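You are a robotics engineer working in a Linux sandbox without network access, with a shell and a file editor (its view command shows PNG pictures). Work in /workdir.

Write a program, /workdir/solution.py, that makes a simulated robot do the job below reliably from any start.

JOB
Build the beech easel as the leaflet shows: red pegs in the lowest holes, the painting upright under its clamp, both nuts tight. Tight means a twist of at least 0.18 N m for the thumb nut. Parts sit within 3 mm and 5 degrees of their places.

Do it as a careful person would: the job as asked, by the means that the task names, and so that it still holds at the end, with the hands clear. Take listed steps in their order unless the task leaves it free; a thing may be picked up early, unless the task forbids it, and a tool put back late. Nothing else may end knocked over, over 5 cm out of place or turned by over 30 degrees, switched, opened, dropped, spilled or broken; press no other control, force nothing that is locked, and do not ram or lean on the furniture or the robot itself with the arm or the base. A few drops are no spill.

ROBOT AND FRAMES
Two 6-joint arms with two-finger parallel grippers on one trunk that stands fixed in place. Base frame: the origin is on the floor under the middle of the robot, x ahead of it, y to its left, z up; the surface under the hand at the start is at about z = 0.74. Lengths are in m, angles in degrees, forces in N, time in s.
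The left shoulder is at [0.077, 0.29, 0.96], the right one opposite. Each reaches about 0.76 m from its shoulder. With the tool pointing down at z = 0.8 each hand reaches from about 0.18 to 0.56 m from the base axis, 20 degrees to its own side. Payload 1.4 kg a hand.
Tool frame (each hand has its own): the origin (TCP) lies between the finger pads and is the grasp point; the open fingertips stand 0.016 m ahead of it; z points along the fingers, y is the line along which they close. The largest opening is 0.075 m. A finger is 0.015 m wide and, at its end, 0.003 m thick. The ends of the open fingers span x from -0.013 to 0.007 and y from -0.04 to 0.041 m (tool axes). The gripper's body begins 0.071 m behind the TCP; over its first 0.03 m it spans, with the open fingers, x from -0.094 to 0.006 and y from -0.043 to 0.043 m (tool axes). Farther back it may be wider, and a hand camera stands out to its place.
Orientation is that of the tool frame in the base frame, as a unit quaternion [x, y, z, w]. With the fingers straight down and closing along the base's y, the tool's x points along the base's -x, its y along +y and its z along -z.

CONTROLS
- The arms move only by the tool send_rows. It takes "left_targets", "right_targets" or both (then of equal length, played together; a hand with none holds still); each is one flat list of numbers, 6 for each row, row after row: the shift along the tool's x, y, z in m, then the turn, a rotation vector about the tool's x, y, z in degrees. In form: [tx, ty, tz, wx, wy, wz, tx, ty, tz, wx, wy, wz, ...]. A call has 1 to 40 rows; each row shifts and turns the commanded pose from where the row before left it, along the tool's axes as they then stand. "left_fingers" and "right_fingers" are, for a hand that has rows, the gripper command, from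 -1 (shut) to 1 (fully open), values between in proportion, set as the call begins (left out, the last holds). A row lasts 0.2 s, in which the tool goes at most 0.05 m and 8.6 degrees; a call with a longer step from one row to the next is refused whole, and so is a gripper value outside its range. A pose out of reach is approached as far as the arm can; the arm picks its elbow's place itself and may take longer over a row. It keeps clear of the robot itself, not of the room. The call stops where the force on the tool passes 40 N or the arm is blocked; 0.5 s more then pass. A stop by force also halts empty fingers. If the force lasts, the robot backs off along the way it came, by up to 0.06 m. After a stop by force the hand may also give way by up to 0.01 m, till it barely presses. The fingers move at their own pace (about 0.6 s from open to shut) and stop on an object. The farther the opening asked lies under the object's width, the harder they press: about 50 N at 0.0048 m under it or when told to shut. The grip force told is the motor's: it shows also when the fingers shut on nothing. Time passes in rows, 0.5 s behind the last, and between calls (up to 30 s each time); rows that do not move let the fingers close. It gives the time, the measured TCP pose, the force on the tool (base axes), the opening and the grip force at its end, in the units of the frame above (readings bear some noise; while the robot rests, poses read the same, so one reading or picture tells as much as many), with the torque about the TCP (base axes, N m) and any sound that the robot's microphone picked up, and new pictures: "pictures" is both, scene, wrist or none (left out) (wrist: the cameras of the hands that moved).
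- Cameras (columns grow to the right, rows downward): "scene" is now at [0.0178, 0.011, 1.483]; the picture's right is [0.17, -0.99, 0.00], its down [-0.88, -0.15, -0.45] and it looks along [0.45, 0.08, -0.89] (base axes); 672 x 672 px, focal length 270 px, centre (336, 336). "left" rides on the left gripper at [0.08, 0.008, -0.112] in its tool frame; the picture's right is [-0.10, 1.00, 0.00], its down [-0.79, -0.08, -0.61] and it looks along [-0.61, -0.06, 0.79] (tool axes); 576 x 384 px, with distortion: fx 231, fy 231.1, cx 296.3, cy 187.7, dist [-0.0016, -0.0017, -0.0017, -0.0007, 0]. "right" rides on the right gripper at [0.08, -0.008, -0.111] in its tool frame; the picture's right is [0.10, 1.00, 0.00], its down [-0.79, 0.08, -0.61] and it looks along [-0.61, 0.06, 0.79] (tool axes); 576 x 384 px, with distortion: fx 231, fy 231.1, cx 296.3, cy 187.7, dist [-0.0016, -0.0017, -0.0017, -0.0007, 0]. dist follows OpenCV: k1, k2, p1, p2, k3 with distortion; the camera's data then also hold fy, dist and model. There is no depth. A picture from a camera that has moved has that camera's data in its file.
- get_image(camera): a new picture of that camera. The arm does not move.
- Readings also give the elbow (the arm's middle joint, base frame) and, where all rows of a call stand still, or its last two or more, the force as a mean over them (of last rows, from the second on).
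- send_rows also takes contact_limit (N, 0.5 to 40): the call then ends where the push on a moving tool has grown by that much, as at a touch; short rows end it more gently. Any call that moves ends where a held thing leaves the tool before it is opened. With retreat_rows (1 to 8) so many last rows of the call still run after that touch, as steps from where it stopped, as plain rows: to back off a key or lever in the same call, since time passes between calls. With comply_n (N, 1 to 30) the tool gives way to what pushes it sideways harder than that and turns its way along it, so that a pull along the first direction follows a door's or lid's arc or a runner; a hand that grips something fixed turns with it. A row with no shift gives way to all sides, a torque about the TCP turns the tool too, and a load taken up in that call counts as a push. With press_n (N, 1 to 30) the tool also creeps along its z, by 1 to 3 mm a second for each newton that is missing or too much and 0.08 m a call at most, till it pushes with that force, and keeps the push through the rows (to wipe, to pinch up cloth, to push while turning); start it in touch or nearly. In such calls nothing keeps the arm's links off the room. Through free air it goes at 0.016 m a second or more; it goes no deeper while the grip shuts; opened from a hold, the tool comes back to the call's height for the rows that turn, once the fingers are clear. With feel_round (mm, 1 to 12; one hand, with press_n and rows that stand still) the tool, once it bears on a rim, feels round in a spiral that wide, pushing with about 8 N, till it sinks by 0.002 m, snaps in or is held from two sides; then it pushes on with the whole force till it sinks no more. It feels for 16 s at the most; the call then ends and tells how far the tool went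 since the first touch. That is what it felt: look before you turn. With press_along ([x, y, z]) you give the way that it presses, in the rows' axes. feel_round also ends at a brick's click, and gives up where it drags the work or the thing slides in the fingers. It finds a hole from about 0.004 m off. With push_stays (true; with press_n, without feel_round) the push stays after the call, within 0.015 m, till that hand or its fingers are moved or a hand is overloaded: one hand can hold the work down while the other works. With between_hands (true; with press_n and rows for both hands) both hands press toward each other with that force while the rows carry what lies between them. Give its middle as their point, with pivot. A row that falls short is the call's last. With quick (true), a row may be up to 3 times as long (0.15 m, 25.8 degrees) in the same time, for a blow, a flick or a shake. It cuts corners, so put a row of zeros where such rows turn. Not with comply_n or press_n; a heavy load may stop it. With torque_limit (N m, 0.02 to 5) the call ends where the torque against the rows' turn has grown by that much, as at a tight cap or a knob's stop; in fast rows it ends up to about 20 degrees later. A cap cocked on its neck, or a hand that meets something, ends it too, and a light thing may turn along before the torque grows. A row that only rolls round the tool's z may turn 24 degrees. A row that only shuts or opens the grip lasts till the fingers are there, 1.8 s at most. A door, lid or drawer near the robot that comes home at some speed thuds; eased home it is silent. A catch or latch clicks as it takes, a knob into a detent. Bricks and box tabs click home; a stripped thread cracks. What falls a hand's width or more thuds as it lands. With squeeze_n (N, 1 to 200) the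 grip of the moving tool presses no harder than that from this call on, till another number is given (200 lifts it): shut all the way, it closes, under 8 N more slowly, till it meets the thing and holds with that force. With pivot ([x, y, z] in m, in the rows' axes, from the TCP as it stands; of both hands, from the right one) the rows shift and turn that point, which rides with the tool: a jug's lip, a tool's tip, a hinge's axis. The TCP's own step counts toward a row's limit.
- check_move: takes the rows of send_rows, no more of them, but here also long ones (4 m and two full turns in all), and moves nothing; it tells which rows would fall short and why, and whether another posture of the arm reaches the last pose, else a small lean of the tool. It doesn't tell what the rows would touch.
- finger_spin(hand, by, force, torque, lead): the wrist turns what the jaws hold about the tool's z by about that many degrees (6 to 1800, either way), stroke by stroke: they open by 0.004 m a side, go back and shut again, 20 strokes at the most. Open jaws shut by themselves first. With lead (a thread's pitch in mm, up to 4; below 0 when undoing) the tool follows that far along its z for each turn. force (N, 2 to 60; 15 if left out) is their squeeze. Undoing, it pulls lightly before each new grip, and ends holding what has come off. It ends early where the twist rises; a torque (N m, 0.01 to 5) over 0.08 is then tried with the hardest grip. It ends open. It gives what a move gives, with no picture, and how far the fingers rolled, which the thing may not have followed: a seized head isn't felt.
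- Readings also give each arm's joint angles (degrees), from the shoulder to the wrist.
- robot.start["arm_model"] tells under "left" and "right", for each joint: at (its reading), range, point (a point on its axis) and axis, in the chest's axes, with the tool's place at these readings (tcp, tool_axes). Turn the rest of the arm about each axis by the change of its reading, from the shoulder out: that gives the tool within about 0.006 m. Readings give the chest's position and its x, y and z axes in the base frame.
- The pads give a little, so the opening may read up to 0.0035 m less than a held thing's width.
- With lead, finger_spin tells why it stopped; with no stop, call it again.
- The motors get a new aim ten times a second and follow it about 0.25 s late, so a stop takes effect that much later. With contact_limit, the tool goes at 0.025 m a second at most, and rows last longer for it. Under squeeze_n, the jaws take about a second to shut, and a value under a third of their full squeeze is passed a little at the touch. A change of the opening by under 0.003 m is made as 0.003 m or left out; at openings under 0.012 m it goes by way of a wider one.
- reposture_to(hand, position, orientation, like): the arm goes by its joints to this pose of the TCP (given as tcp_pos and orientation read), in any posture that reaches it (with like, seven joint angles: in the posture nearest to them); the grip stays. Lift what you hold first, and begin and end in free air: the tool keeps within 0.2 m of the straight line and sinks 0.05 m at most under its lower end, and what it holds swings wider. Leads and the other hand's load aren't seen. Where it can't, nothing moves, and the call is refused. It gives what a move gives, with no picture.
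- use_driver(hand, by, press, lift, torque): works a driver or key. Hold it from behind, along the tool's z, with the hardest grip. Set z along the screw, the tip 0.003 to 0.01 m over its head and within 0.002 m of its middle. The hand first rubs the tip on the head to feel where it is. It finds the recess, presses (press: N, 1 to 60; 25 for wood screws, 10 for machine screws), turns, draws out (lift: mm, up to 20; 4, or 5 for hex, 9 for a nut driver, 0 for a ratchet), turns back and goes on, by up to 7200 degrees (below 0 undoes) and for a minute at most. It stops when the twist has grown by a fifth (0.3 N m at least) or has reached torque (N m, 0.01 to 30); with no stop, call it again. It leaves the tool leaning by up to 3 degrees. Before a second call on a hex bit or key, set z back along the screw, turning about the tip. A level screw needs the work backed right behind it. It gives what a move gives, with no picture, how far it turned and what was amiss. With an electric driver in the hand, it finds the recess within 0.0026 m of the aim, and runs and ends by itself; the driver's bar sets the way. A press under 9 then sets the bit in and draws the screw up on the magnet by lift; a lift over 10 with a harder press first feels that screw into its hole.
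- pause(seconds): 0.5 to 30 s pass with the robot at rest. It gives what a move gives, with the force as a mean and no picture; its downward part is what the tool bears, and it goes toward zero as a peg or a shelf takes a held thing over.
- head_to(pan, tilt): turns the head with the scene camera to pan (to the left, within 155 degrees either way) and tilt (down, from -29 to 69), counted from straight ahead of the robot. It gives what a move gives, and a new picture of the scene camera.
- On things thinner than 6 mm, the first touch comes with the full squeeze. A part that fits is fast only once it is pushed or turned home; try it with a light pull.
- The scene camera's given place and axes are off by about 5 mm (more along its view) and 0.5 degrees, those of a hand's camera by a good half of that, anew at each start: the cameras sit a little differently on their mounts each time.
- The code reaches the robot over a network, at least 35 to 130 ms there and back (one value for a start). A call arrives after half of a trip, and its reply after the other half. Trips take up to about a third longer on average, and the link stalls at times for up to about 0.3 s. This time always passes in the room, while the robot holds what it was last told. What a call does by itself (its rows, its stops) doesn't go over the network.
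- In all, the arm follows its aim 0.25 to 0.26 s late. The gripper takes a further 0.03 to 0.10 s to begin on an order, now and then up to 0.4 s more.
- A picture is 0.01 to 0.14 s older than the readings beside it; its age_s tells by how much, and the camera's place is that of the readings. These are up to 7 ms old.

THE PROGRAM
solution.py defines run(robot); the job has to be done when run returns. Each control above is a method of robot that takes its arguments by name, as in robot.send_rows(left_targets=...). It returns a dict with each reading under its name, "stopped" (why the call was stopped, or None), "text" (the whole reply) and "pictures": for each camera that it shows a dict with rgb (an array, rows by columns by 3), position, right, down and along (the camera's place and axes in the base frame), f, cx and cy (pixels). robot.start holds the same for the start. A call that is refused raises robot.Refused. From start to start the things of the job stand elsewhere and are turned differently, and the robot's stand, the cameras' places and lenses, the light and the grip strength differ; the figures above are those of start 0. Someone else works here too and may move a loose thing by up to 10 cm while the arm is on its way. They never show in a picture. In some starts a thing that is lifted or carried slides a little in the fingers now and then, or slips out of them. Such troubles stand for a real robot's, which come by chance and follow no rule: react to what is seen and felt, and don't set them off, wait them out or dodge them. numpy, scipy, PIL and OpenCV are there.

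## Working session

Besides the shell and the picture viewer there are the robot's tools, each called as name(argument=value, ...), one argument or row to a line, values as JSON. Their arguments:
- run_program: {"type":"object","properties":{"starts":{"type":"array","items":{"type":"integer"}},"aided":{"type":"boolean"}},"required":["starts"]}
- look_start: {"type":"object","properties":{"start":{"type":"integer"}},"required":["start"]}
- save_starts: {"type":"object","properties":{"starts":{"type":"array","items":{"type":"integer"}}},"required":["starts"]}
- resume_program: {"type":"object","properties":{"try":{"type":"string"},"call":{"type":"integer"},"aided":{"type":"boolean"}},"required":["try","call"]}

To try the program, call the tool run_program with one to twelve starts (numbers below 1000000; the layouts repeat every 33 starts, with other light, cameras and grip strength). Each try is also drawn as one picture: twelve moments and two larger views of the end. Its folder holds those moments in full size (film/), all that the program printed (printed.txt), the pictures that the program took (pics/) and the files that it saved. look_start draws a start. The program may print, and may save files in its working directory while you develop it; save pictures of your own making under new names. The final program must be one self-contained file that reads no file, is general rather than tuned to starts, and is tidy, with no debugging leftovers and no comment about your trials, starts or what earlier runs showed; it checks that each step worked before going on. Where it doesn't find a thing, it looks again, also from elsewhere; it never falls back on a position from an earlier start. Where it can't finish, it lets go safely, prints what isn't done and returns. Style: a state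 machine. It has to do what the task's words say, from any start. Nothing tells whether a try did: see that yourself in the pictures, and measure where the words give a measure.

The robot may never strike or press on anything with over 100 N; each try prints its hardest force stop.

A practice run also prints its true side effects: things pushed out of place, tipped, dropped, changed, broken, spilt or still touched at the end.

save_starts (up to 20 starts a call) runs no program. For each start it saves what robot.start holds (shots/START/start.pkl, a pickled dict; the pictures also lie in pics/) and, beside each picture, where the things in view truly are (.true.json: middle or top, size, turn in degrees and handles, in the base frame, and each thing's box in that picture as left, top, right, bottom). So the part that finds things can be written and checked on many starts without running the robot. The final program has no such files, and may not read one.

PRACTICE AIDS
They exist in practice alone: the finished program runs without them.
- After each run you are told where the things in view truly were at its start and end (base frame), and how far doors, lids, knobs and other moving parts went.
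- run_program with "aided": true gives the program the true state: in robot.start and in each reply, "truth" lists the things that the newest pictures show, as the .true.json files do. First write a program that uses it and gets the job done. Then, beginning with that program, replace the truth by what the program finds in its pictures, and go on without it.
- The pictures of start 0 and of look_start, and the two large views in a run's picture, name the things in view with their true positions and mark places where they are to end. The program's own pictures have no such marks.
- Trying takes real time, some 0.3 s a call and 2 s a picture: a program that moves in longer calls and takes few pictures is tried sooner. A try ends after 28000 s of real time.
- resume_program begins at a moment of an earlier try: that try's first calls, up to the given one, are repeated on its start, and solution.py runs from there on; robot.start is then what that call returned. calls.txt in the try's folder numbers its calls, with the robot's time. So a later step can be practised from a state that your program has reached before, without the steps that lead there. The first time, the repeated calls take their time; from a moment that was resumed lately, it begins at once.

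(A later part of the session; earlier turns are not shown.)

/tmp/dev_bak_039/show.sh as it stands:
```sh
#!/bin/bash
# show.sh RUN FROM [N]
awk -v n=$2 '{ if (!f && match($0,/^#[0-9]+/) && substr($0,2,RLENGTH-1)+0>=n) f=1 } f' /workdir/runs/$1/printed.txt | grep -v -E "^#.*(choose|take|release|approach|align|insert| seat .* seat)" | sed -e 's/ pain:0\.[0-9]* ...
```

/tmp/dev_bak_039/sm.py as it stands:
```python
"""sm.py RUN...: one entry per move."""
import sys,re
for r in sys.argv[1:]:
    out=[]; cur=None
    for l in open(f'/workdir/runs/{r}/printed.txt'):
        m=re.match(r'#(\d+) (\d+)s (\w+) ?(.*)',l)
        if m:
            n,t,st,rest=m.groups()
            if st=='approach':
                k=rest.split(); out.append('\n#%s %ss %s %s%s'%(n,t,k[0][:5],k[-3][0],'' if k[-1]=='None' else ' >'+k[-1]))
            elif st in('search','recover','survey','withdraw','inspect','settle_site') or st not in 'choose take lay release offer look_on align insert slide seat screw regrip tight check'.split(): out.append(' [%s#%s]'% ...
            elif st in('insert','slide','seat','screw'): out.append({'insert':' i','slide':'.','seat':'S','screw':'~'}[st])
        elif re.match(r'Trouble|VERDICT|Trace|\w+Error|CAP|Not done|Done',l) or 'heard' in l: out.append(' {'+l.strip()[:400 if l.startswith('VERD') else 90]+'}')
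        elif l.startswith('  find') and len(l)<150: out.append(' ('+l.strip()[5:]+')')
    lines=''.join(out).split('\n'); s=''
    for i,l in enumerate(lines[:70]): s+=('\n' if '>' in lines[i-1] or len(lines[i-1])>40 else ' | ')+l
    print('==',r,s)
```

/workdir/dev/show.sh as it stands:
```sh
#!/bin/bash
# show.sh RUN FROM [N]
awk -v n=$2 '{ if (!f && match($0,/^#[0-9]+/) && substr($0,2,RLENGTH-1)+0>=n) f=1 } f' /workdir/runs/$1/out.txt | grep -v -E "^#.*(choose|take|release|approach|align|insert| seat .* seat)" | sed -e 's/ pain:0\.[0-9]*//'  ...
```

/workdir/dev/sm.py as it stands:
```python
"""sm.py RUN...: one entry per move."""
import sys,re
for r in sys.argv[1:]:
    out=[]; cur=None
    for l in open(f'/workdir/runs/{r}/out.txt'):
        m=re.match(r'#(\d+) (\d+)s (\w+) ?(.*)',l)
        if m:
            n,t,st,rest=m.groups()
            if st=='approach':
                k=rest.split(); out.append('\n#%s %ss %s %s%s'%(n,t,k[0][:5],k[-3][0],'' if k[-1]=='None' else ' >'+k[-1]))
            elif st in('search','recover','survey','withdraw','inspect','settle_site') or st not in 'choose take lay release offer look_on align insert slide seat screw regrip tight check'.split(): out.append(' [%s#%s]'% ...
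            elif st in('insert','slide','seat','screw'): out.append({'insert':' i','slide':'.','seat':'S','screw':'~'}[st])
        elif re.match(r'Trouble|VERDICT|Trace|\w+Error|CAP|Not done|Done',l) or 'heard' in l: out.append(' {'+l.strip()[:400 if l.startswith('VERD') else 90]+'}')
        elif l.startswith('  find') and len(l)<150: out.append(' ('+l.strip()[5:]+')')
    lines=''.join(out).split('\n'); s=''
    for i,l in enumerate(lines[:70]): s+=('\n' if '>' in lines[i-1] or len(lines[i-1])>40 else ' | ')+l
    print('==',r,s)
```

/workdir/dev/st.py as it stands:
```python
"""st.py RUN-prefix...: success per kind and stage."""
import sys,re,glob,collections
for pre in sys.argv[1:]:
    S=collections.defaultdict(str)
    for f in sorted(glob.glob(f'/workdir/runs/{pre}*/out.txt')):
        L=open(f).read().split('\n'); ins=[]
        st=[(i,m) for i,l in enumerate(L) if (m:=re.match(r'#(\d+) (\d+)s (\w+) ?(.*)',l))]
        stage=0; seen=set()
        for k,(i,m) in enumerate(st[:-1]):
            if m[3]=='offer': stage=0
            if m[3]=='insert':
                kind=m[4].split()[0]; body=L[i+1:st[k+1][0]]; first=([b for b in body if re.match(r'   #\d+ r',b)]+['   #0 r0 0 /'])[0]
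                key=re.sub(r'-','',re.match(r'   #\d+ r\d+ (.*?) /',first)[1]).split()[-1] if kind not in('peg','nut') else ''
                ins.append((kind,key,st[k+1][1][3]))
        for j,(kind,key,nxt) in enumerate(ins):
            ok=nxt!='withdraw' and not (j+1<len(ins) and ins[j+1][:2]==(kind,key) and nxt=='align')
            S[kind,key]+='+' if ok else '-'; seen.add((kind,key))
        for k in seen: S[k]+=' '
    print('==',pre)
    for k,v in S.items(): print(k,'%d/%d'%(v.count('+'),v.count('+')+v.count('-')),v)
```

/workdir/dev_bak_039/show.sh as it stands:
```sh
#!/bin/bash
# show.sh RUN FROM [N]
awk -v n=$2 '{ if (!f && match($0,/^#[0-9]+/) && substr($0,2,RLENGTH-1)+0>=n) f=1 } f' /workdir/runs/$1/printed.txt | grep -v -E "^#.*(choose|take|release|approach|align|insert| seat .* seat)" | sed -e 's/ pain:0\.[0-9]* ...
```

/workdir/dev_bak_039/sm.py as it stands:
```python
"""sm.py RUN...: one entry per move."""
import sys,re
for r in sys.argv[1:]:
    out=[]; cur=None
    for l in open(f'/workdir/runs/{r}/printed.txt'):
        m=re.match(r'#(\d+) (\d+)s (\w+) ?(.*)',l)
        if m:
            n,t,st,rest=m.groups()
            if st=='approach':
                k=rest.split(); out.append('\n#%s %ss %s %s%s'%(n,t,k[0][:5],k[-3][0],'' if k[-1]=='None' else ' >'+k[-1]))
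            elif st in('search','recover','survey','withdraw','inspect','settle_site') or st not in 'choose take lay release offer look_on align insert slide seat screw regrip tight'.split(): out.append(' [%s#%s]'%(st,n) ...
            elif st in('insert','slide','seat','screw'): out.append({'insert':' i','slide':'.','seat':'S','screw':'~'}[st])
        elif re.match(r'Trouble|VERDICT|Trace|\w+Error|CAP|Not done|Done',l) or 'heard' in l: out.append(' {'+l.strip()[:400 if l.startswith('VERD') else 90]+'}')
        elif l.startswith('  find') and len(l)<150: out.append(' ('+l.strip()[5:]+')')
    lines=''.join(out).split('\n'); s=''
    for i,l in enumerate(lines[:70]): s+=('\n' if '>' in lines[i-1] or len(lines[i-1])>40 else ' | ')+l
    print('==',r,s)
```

View /tmp/a.png

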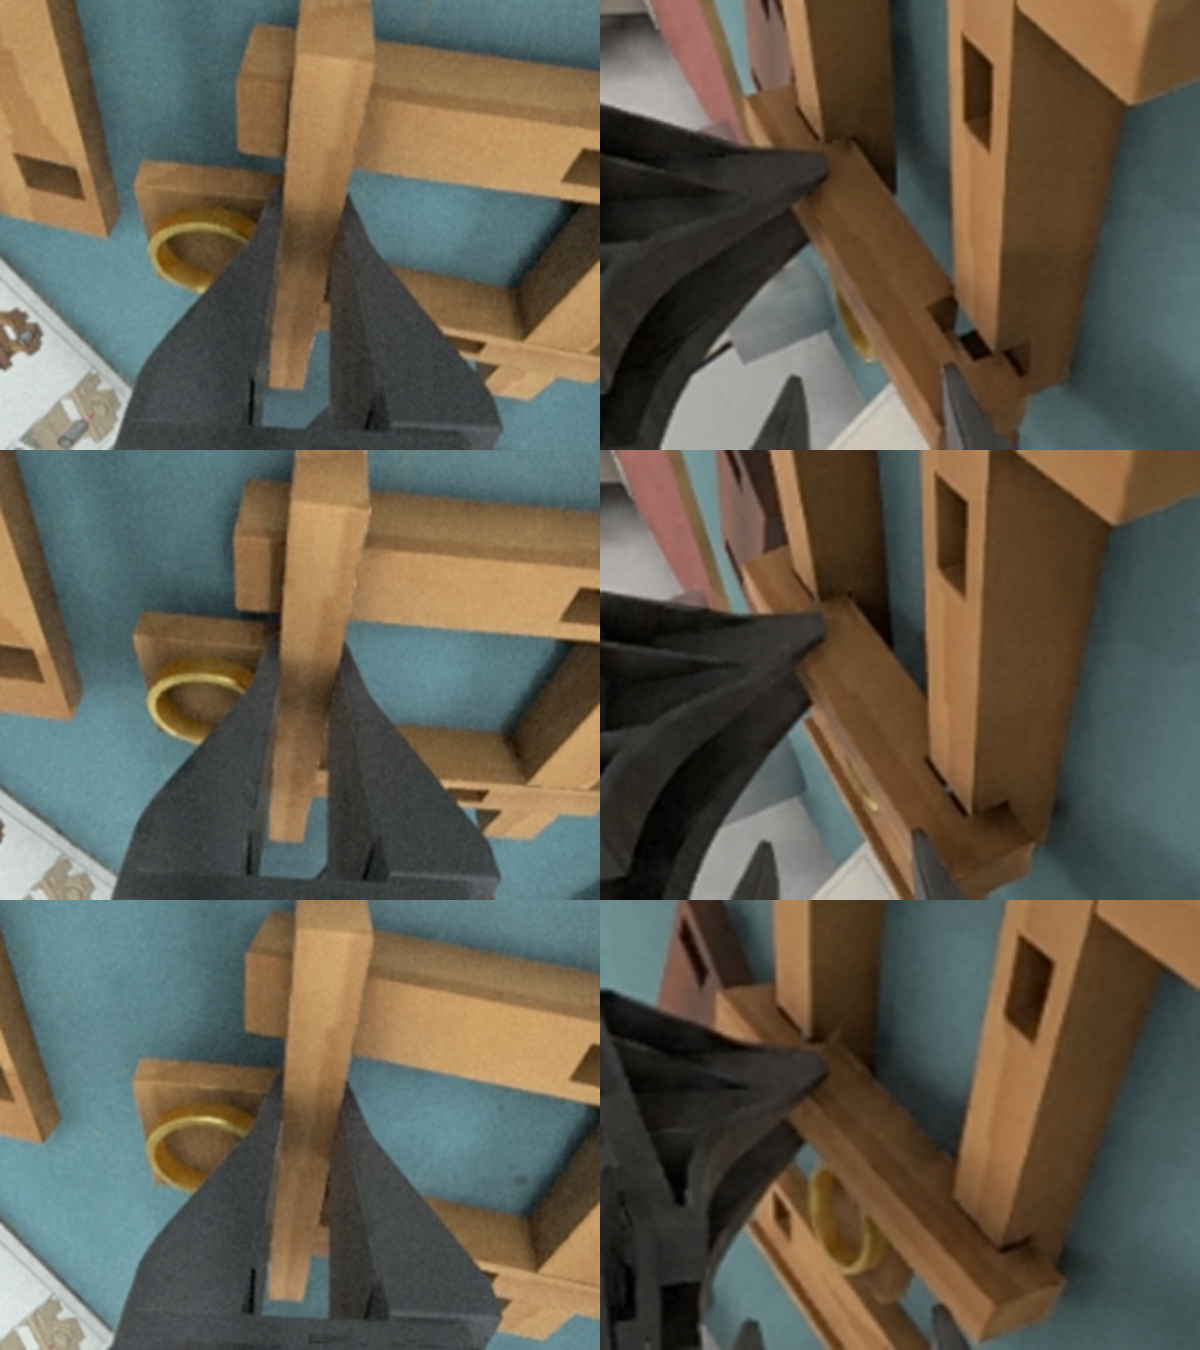

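```bash
cd /workdir; python3 dev/sm.py 041_start2 041_start3 041_start6 041_start7 041_start9 041_start12 041_start13 | cut -c1-300; dev/show.sh 041_start8 315 30
```

```text
== 041_start2 
 [survey#0] [settle_site#5] | #5 12s foot r {Trouble: the right arm stopped: stopped in row 5 (right hand): the held thing left the too} [recover#11] [search#13] (scene foot:0.96@[ 0.51 -0.09] up[1 0 0])
#15 62s foot r | #27 101s dippe r (right dipp:0.93@[ 0.39 -0.1 ] up[0 0 1])
#39 140s ledge r | #50 173s clamp r | #64 206s nut r | #74 234s cup r | #86 275s uprig l | #97 309s sill l | #112 361s sill r >0
#123 388s foot r >1 i i.S
#163 483s foot r | #175 512s foot r | #187 536s foot r | #199 560s foot r {Trouble: no way to take the foot.} {VERDICT foot 0,0,0}
== 041_start3 
 [survey#0] (scene foot:0.97@[ 0.56 -0.3 ] up[0 0 1] upri:0.94@[0.47 0.15] up[ 0 -1  0] peg:0.97@[0.23 0.22] up[0 0 1] nut:0.98@[ 0.26 -0.1 ] up[0 0 1]) [settle_site#5]
#5 13s ledge r | #15 72s nut r (right cup:0.86@[ 0.38 -0.2 ] up[0 0 1])
#28 108s nut r | #40 143s cup r | #52 182s sill r >0
#68 232s foot l >1 i i i.S
#122 338s foot r >0 i i i.S
#177 443s dippe l >0 i [withdraw#195] i i i.S
#244 581s uprig l | #256 622s uprig r >0 i.S
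#288 715s uprig l | #300 754s uprig r >1 {Trouble: the right arm stopped: out of reach.} [recover#315] [put_down#317]
#323 830s uprig r >1 i. {CAP} {VERDICT foot 0,0,0 | foot 0,1,0 | dipp 0,2,0 t2 | upri 1,1,-1 | upri 6,-3,9 t3}
== 041_start6 
 [survey#0] (scene foot:0.94@[0.45 0.07] up[0 0 1] upri:0.92@[0.48 0.13] up[ 0 -1  0] peg:0.95@[0.27 0.13] up[0 0 1] nut:0.98@[ 0.28 -0.1 ] up[0 0 1]) [settle_site#5]
#5 12s dippe r | #16 72s nut r | #28 114s nut r | #40 147s cup r | #52 184s sill l >0
#63 216s foot l | #76 260s foot r >0 i i i i.S
#145 394s foot r | #157 425s foot r >1 i i.S
#201 531s dippe r >0 i i i.S
#257 653s uprig l | #270 695s uprig r >1 i.S
#304 797s uprig l | #318 844s uprig r >0 {CAP} {VERDICT foot 0,1,0 | foot 0,-1,0 | dipp 0,1,1 | upri 0,0,-1}
== 041_start7 
 [survey#0] (scene foot:0.95@[0.48 0.08] up[0 0 1] upri:0.93@[0.49 0.14] up[ 0 -1  0] peg:0.97@[0.39 0.19] up[0 0 1] nut:0.98@[ 0.31 -0.4 ] up[0 0 1]) [settle_site#5]
#5 12s foot r | #17 72s dippe r | #28 108s ledge r | #40 143s cup r | #53 174s sill r >0
#66 210s foot r >0 i i.S
#111 311s foot r >1 i i.S
#158 405s dippe r >0 i i i.S
#216 526s uprig l | #229 562s uprig l >1 i.S
#261 655s uprig l | #276 704s uprig r >0 i [withdraw#303] i [withdraw#320] {CAP} {VERDICT foot 1,0,0 | foot 0,0,0 | dipp 1,0,0 t2 | upri 0,0,-1 | upri 15,9,30 t2}
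== 041_start9 
 [survey#0] (scene foot:0.97@[ 0.35 -0.13] up[0 0 1] upri:0.96@[0.47 0.03] up[ 0 -1  0] peg:0.98@[0.26 0.1 ] up[0 0 1] nut:0.98@[ 0.42 -0.23] up[0 0 1]) [settle_site#5]
#5 12s foot r (right foot:LOST) [search#7] (scene foot:0.96@[ 0.32 -0.2 ] up[0 0 1])
#9 57s foot r | #20 86s dippe r {Trouble: the right arm stopped: stopped in row 5 (right hand): the held thing left the too} [recover#27] [search#29] (scene dipp:0.97@[ 0.29 -0.19] up[0 0 1])
#32 122s dippe r | #47 172s peg l | #61 220s sill r >0
#72 250s foot r >0 i i.S
#116 357s foot r | #128 388s foot r >1 i i.S
#171 488s dippe r >0 i i i.S
#231 616s nut r | #244 646s uprig r | #255 688s uprig r >0 i.S
#289 787s uprig l | #302 828s uprig r >1 i.S {CAP} {VERDICT foot 1,1,0 | foot 0,0,0 | dipp 0,1,0 t2 | upri 0,1,-1 | upri 0,1,1}
== 041_start12 
 [survey#0] (scene foot:0.97@[0.38 0.01] up[0 0 1] upri:0.95@[0.5  0.13] up[ 0 -1  0] peg:0.97@[0.28 0.15] up[0 0 1] nut:0.97@[ 0.21 -0.26] up[0 0 1]) [settle_site#5]
#5 14s foot r | #18 82s foot l | #31 127s dippe r | #43 165s sill l >0
#56 212s foot r >0 i i.S
#98 308s foot r >1 i i.S
#144 402s dippe r >0 i i i.S
#205 531s uprig l | #218 574s uprig r >1 i [withdraw#246] i.S
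#268 714s uprig l | #280 754s uprig r >0 i [withdraw#306] i. {CAP} {VERDICT foot 0,0,0 | foot 0,0,0 | dipp 1,1,0 t2 | upri -4,-9,13 t5 | upri 0,0,-1}
== 041_start13 
 [survey#0] (scene foot:0.96@[0.59 0.04] up[0 0 1] upri:0.95@[0.52 0.12] up[ 0 -1  0] peg:0.96@[0.3  0.12] up[0 0 1] nut:0.97@[ 0.29 -0.18] up[0 0 1]) [settle_site#5]
#5 13s ledge r | #17 64s sill r >0
#31 97s foot r >1 i i.S
#72 202s foot r >0 i i.S
#112 304s dippe r | #123 334s dippe r >0 i i i i.S
#203 485s uprig l | #216 526s uprig r >0 i [withdraw#243] i.S
#268 669s uprig l | #283 715s uprig r >1 i [withdraw#311] i. {CAP} {VERDICT foot 0,0,0 | foot 0,0,0 | dipp 0,1,0 t2 | upri 1,0,-1 | upri -2,3,13 t2}
#315 848s check upright right seat 1
  eye2#316 upri:0.43 err [0.3 1.1 0.6] sill [1. 3. 0.]
  look#319 peg:0.75 cup:0.20 err [ 1.9  3.6 -0.3] sill [0. 4. 0.]
  look#320 peg:0.77 cup:0.24 err [ 1.9  3.6 -0.3] sill [0. 4. 0.]
  look#320 peg:0.77 err [ 1.8  3.6 -0.3] sill [0. 4. 0.]
  find left cup:LOST
#320 874s search peg left seat 1
  eye2#323 peg:0.50 err [ 1.9  3.5 -0.3] sill [0. 4. 0.]
  find scene cup:0.59@[0.37 0.07] up[0 0 1]
  look#325 peg:0.77 cup:0.30 err [ 1.8  3.5 -0.3] sill [0. 4. 0.]
  look#326 peg:0.76 cup:0.28 err [ 1.8  3.5 -0.3] sill [0. 4. 0.]
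  look#326 peg:0.77 err [ 1.8  3.4 -0.3] sill [0. 4. 0.]
  find left cup:LOST
#326 905s search peg left seat 1
  eye2#329 peg:0.50 err [ 1.8  3.4 -0.3] sill [0. 4. 0.]
  find scene cup:0.58@[0.37 0.07] up[0 0 1]
  look#331 peg:0.82 cup:0.29 err [ 1.8  3.4 -0.3] sill [-0.  4.  0.]
  look#332 peg:0.81 cup:0.27 err [ 1.8  3.4 -0.3] sill [-0.  4.  0.]
  look#332 peg:0.81 err [ 1.8  3.3 -0.3] sill [-0.  4.  0.]
  find left cup:LOST
CAP
WALL 1717 cpu 190 {'call': 769, 'pic': 634}
VERDICT foot -1,-1,0 | foot 0,0,0 | dipp -1,1,0 t3 | upri 0,0,-1 | upri 0,-1,-1
```

```bash
cd /workdir; python3 dev/st.py 039; python3 dev/sm.py $(ls runs | grep ^039_) | grep -E "==|peg|pain|ledge .* >|clamp .* >|head .* >|nut .* >|cup .* >" | grep -v survey | cut -c1-330
```

```text
== 039Traceback (most recent call last):
  File "/workdir/dev/sm.py", line 5, in <module>
    for l in open(f'/workdir/runs/{r}/out.txt'):
             ~~~~^^^^^^^^^^^^^^^^^^^^^^^^^^^^^^
FileNotFoundError: [Errno 2] No such file or directory: '/workdir/runs/039_start1/out.txt'
```

```bash
cd /workdir; ls runs/039_start1 runs/041_start8; ls runs | sed 's/_.*//' | uniq -c | tr '\n' ' '; cat dev/sm.py; cat dev/harness.py
```

```text
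runs/039_start1:
calls.txt
film
film.png
log.pkl
pics
printed.txt
solution.py

runs/041_start8:
calls.txt
film
film.png
log.stream
out.txt
pics
printed.txt
solution.py
      1 002       1 004       1 005       2 006       1 007       1 008       2 009       1 010       1 011       6 012       1 013       4 014       1 015       1 016       1 017       1 018       1 019       1 020       1 021       1 022       1 023       1 024       1 025       1 026       1 027       1 028       8 029       1 030       1 031       1 032       1 033       1 034       1 035       1 036       1 037       4 038       4 039      12 040      12 041 """sm.py RUN...: one entry per move."""
import sys,re
for r in sys.argv[1:]:
    out=[]; cur=None
    for l in open(f'/workdir/runs/{r}/out.txt'):
        m=re.match(r'#(\d+) (\d+)s (\w+) ?(.*)',l)
        if m:
            n,t,st,rest=m.groups()
            if st=='approach':
                k=rest.split(); out.append('\n#%s %ss %s %s%s'%(n,t,k[0][:5],k[-3][0],'' if k[-1]=='None' else ' >'+k[-1]))
            elif st in('search','recover','survey','withdraw','inspect','settle_site') or st not in 'choose take lay release offer look_on align insert slide seat screw regrip tight check'.split(): out.append(' [%s#%s]'%(st,n))
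            elif st in('insert','slide','seat','screw'): out.append({'insert':' i','slide':'.','seat':'S','screw':'~'}[st])
        elif re.match(r'Trouble|VERDICT|Trace|\w+Error|CAP|Not done|Done',l) or 'heard' in l: out.append(' {'+l.strip()[:400 if l.startswith('VERD') else 90]+'}')
        elif l.startswith('  find') and len(l)<150: out.append(' ('+l.strip()[5:]+')')
    lines=''.join(out).split('\n'); s=''
    for i,l in enumerate(lines[:70]): s+=('\n' if '>' in lines[i-1] or len(lines[i-1])>40 else ' | ')+l
    print('==',r,s)

import pickle,copyreg,os,time,zlib,traceback,base64,io
np.set_printoptions(precision=2,suppress=True,linewidth=200)
def _kind(n): return KINDS[n]
class _P(pickle.Pickler):
    def persistent_id(s,o):
        if isinstance(o,Kind): return ('k',o.name)
        if isinstance(o,Proxy): return ('r',)
        if isinstance(o,dict) and 'pictures' in o: return ('n',None)
        if isinstance(o,type) and globals().get(o.__name__) is o: return ('c',o.__name__)
        if type(o).__name__=='method': return ('m',o.__name__)
    def reducer_override(s,o):
        t=type(o)
        if globals().get(t.__name__) is t and not isinstance(o,type) and t.__module__==Kind.__module__ and hasattr(o,'__dict__'):
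            return object.__new__,(t,),o.__dict__
        return NotImplemented
class _U(pickle.Unpickler):
    robot=None
    def persistent_load(s,p):
        return KINDS[p[1]] if p[0]=='k' else s.robot if p[0]=='r' else globals().get(p[1],Dev) if p[0]=='c' else p[1]
def freeze(b):
    f=io.BytesIO(); _P(f).dump(b); return zlib.compress(f.getvalue(),1)
def thaw(data,robot=None):
    u=_U(io.BytesIO(zlib.decompress(data))); u.robot=robot; b=u.load()
    if isinstance(getattr(b,'state',None),str): b.state=getattr(b,b.state,b.state)
    return b
def pack(p):
    p=dict(p); p['rgb']=cv2.imencode('.png',np.ascontiguousarray(p['rgb'][:,:,:3]))[1]; return p
def unpack(p):
    p=dict(p); p['rgb']=cv2.imdecode(p['rgb'],1); return p
WALL={}
class Proxy:
    def __init__(s,robot,n=0): s.r,s.n,s.start,s.Refused,s.log,s.last,s.truth=robot,n,robot.start,robot.Refused,[],robot.start,robot.start.get('truth')
    def __getattr__(s,name):
        def f(**kw):
            s.n+=1; t0=time.time()
            try: r=getattr(s.r,name)(**kw); k='pic' if r.get('pictures') else 'call'; WALL[k]=WALL.get(k,0)+time.time()-t0
            except s.Refused as e:
                print('  REFUSED',name,e); raise
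            if 'time_s' in r and 'left_wrist_force' in r: s.last=r
            if r.get('truth'): s.truth=r['truth']
            s.log.append((s.n,name,kw,{k:v for k,v in r.items() if k!='pictures'}))
            x=extra(r)
            if x: print('  #%d'%s.n,x)
            return r
        return f
def extra(r):
    return ' | '.join(l for l in r['text'].split('\n') if l and not l.startswith(('stops so far','time_s','left_','right_','left joints','right joints','chest','head pan','picture','truth','taken')))[:600]
def vec(t): return '%s mm %s deg'%((t[:3]*1000).round(1),np.degrees(t[3:]).round(1))
def truth_errors(w,truth):
    out=[]
    for p in w.parts:
        c=[t for t in truth if NAME.get(t['name'])==p.kind.name]
        if p.found and c:
            t=min(c,key=lambda t:norm(p.middle()-t['centre'])); d=(p.middle()-t['centre'])*1000
            out.append((p,d,t))
    return out
def rel_err(w,p,truth):
    E={q:t for q,d,t in truth_errors(w,truth)}
    if p not in E or w.sill not in E: return None
    S=w.sill.pose(); d=(E[w.sill]['yaw']-heading(S[:3,0])+90)%180-90; d=np.sign(d)*max(abs(d)-0.5,0)
    true=(np.array(E[p]['centre'])-E[w.sill]['centre'])@(S@rz(d))[:3,:3]
    return ((p.middle()-w.sill.middle())@S[:3,:3]-true)*1000
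class Dev(Builder):
    STOP=None; TROUBLES=99; MAXCALLS=900; MAXTIME=1200
    def run(self):
        import sys
        R=self.arms.robot; n0,t0=R.n,time.time(); steps=0; OUT[:]=[open('log.stream','wb')]; screen=sys.stdout; sys.stdout=open('out.txt','w')
        try:
            while self.state:
                m=self.move
                print('#%d %.0fs %s %s'%(R.n,R.last['time_s'],self.state.__name__,'' if m is None or self.state.__name__=='choose' else '%s %s seat %s'%(m.part.kind.name,m.hand,m.seat)))
                keep('marks',(R.n,self.state.__name__),freeze(self)); steps+=1
                if self.STOP and self.STOP(): break
                if R.n-n0>self.MAXCALLS or time.time()-t0>self.MAXTIME or steps>self.MOST_STEPS: print('CAP'); break
                self.step()
                if self.troubles>self.TROUBLES: break
        except Exception: traceback.print_exc(file=__import__('sys').stdout)
        print('WALL %.0f cpu %.0f'%(time.time()-t0,time.process_time()),{k:int(v) for k,v in WALL.items()})
        try: self.verdict()
        except Exception: traceback.print_exc(file=__import__('sys').stdout)
        for l in R.log: keep('log',None,l)
        OUT[0].close(); sys.stdout.close(); sys.stdout=screen
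        print(*[l[:300] for l in open('out.txt').read().split('\n') if l.startswith(('Trouble','VERDICT','WALL','CAP','Done','Not done','Traceback'))][-8:],sep='\n')
    def look(self,reply,camera,*a,**k):
        R=self.arms.robot
        if KEEP: keep('looks',None,(R.n,camera,freeze(self),pack(reply['pictures'][camera]),reply.get('truth')))
        pic=super().look(reply,camera,*a,**k); m=self.move; s=LAST[0]
        e=''
        if m and reply.get('truth'):
            E={p:d for p,d,t in truth_errors(self.world,reply['truth'])}; w=self.world
            if m.part in E and w.sill in E and w.sill.seat is not None and m.part is not w.sill: e='err %s sill %s'%(rel_err(w,m.part,reply['truth']).round(1),E[w.sill].round(0))
        print('  %s#%d'%('look' if not m or camera==m.hand else 'eye2',R.n),' '.join('%s:%.2f'%(p.kind.name[:4],v) for p,v in s.items() if v<0.4 or m and p is m.part),e)
        return pic
    def tell(self,r,late):
        h=self.move.hand; t=r[h+'_wrist_torque'][2]
        if not late or t>0.12: print('   turn #%d h=%.1f turned %.0f late %d T %.2f F %s'%(self.arms.robot.n,self.height(),self.move.turned,late,t,r[h+'_wrist_force']))
    def verdict(self):
        R=self.arms.robot; T=R.get_image(camera='scene').get('truth')
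        if not T: return
        S=[t for t in T if t['name']=='easel sill']
        if not S or self.world.sill.seat is None: return
        yaw=S[0]['yaw']; yaw+=180*(math.cos(math.radians(yaw-heading(self.world.sill.pose()[:3,0])))<0)
        E=at(np.array(S[0]['centre'])*[1,1,0]+UP*TABLE_Z)@rz(yaw); out=[]
        for t in T:
            k=KINDS.get(NAME.get(t['name']))
            if k is None or k.name=='sill': continue
            d=min((apply(inv(E),t['centre'])-apply(s,k.shape.middle) for s in k.seats),key=norm)*1000
            if norm(d)<40: out.append('%s %s%s'%(k.name[:4],','.join('%.0f'%v for v in d).replace('-0','0'),' t%d'%t['tilt'] if 1<t.get('tilt',0)<40 else ''))
        print('VERDICT',' | '.join(out))
    def note(self,easel,corner,step):
        m=self.move; R=self.arms.robot; t=np.degrees(Rotation.from_matrix((inv(easel)@m.part.pose()@inv(m.target))[:3,:3]).as_rotvec())
        f=lambda v:' '.join('%.1f'%x for x in v).replace('.0','')
        print('   #%d r%d'%(R.n,m.tried[-1]),(f(step.offset)+' / '+f(step.tilt)) if step else 'SEEN h=%.1f'%self.height(),' at',f(self.offset(easel,corner)),'/',f(t),' F',' '.join('%.0f'%x for x in easel[:3,:3].T@R.last[m.hand+'_wrist_force']))
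_settle=Arms.settle
def settle(self,hand,pose,tolerance,point=None,*a,**k):
    t=self.world.tools[hand]; p=pose[:3,3] if point is None else point; out=[]; f=self.follow
    def err(): return (tolerance@twist(SAME,inv(at(p))@pose@inv(t.pose())@at(p)))
    out.append(err()); n=self.robot.n
    def g(*a,**kk): r=f(*a,**kk); out.append(err()); return r
    self.follow=g
    try: r=_settle(self,hand,pose,tolerance,point,*a,**k)
    finally: del self.follow
    if point is None: print('  settle',' '.join('%.1f'%norm(e) for e in out),out[-1].round(1))
    return r
Arms.settle=settle
_wipe=Arms.wipe
def wipe(self,hand,way,point,press,along,arrived):
    t=self.world.tools[hand]; P=inv(t.pose())@at(point); out=[]
    def note():
        d=((t.pose()@P)[:3,3]-point)*1000; F=np.array(self.robot.last[hand+'_wrist_force']); out.append('%.1f,%.1f(%.0f,%.0f)'%(d@along,d[2],-F@along,F[2]))
    def arr(): note(); return arrived()
    _wipe(self,hand,way,point,press,along,arr); note(); print('      wipe',' '.join(out))
Arms.wipe=wipe
OUT=[]; KEEP=True
def keep(kind,key,value): pickle.dump((kind,key,value),OUT[0])
def load(r):
    d=f'/workdir/runs/{r}/'
    if os.path.exists(d+'log.pkl'): return pickle.load(open(d+'log.pkl','rb'))
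    out=dict(marks={},looks=[],log=[]); f=open(d+'log.stream','rb')
    while f.peek(1):
        kind,key,value=pickle.load(f)
        if key is None: out[kind].append(value)
        else: out[kind][key]=value
    return out
_wl=World.look
def wlook(self,picture,camera):
    s=_wl(self,picture,camera); LAST[:]=[s]; return s
World.look=wlook; LAST=[{}]
_find=Finder.find
def find(self,picture,camera):
    lost=self.lost(); r=_find(self,picture,camera)
    print('  find',camera,' '.join('%s%s'%(p.kind.name[:4],':%.2f%s'%(p.quality,'' if len(lost)>6 else '@%s up%s'%(p.middle()[:2],np.array(upward_axis(p.pose()),int))) if p.found else ':LOST') for p in lost))
    return r
Finder.find=find
RESUME=None
def launch(robot,cls):
    if RESUME:
        n,data=RESUME; b=thaw(base64.b64decode(data),Proxy(robot,n)); b.__class__=cls; b.state=getattr(b,b.state.__name__)
        b.troubles=0; b.__dict__.setdefault('route',[])
        if not hasattr(b,'finder'):
            b.finder=Finder(b.world); b.world.table=np.minimum(np.minimum(MAP[...,0]-0.245,0.7-MAP[...,0]),0.56-np.abs(MAP[...,1]))
        for k,v in getattr(cls,'NEW',{}).items(): b.__dict__.setdefault(k,v)
    else: b=cls(Proxy(robot))
    b.run()
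```

```bash
cd /workdir; for r in runs/039_* runs/038_*; do [ -f $r/out.txt ] || cp $r/printed.txt $r/out.txt; done; python3 dev/sm.py $(ls runs | grep ^039_) | grep -E "==|peg|pain|ledge .* >|clamp .* >|head .* >|nut .* >|cup .* >" | grep -v survey | cut -c1-420; python3 dev/st.py 039
```

```text
== 039_start1 
#8 36s foot r | #18 88s ledge r | #28 118s cup r | #40 152s sill l >0
#176 597s dippe l (left dipp:LOST) [search#177] (scene dipp:0.96@[0.19 0.05] up[0 0 1] upri:0.97@[0.4  0.28] up[ 0 -1  0] peg:0.95@[0.22 0.22] up[0 0 1])
== 039_start17 
#388 1039s peg l >1 i.S
#421 1137s peg r | #433 1174s peg l >0 i [withdraw#458] i [withdraw#471] i [withdraw#485] i [withdraw#499] i [withdraw#513] i [withdraw#525] i [withdraw#539] i [withdraw#552] {Trouble: the peg does not go in.} [recover#553] {Trouble: no free way for the left arm.} [recover#555] {Trouble: no free way for the left arm.} [recover#557] {Trouble: no free way for the left arm.} [recover#559] {Trouble: no free way for the l
== 039_start4 
#5 13s ledge r | #16 64s nut r | #26 92s nut r | #37 117s sill r >0
== 039_start5 
#5 13s dippe r | #15 68s nut r | #26 98s sill r >0
#360 914s peg l | #371 944s peg r >0 i.S
#401 1034s peg l | #412 1062s peg l >1 i.S
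#442 1143s ledge r >0 {Trouble: the ledge is not rightly between the fingers.} [recover#446] [search#449] (scene ledg:0.97@[ 0.56 -0.15] up[0 0 1])
#451 1170s ledge r | #462 1198s ledge r >0 i [withdraw#480] i i.........S
#525 1335s paint l | #536 1370s paint r >0 i [withdraw#562] i [withdraw#576] i [withdraw#590] i.S
#614 1544s clamp r >0 {Trouble: the right arm stopped: stopped in row 6 (right hand): the held thing left the too} [recover#621] [search#623] (scene clam:0.97@[ 0.48 -0.38] up[0 0 1])
#625 1574s clamp r >0 i i...S [retake#656].S [retake#670].S
#683 1705s head l | #695 1744s head r >0 i.S
#717 1806s nut r >0 i~~~~~~~~~~~~
#853 2144s nut r >1
#861 2164s nut r >1 {Trouble: the fingers do not get round the nut.} [recover#869] [search#871]
#873 2190s nut r >1 i~~~~~~~~~~~~~~ {CAP} {VERDICT foot 1,0,0 | foot 2,0,0 | dipp 2,0,1 | upri 3,-1,2 | upri 2,-2,1 | ledg 2,-1,-2 t2 | pain 4,-3,-3 t2 | clam 2,-3,-1 t2 | head 4,-3,0 | nut 4,-4,-1 | nut 4,-3,0}
== 039
('foot', '31') 9/10 ++ +-+ +++ ++ 
('foot', '16.4') 8/19 -++ ---++ +-----+ --++ 
('dipper', '33') 2/15 --+ ------ -----+ 
('dipper', '17') 2/3 -+ + 
('dipper', '15.2') 2/2 + + 
('upright', '24') 4/4 ++ ++ 
('peg', '') 3/11 +-------- ++ 
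('ledge', '194.7') 1/2 -+ 
('ledge', '172.9') 1/1 + 
('painting', '9.5') 1/4 ---+ 
('clamp', '78.7') 1/1 + 
('clamp', '56.9') 1/1 + 
('head', '24.3') 1/1 + 
('nut', '') 2/2 ++ 
```

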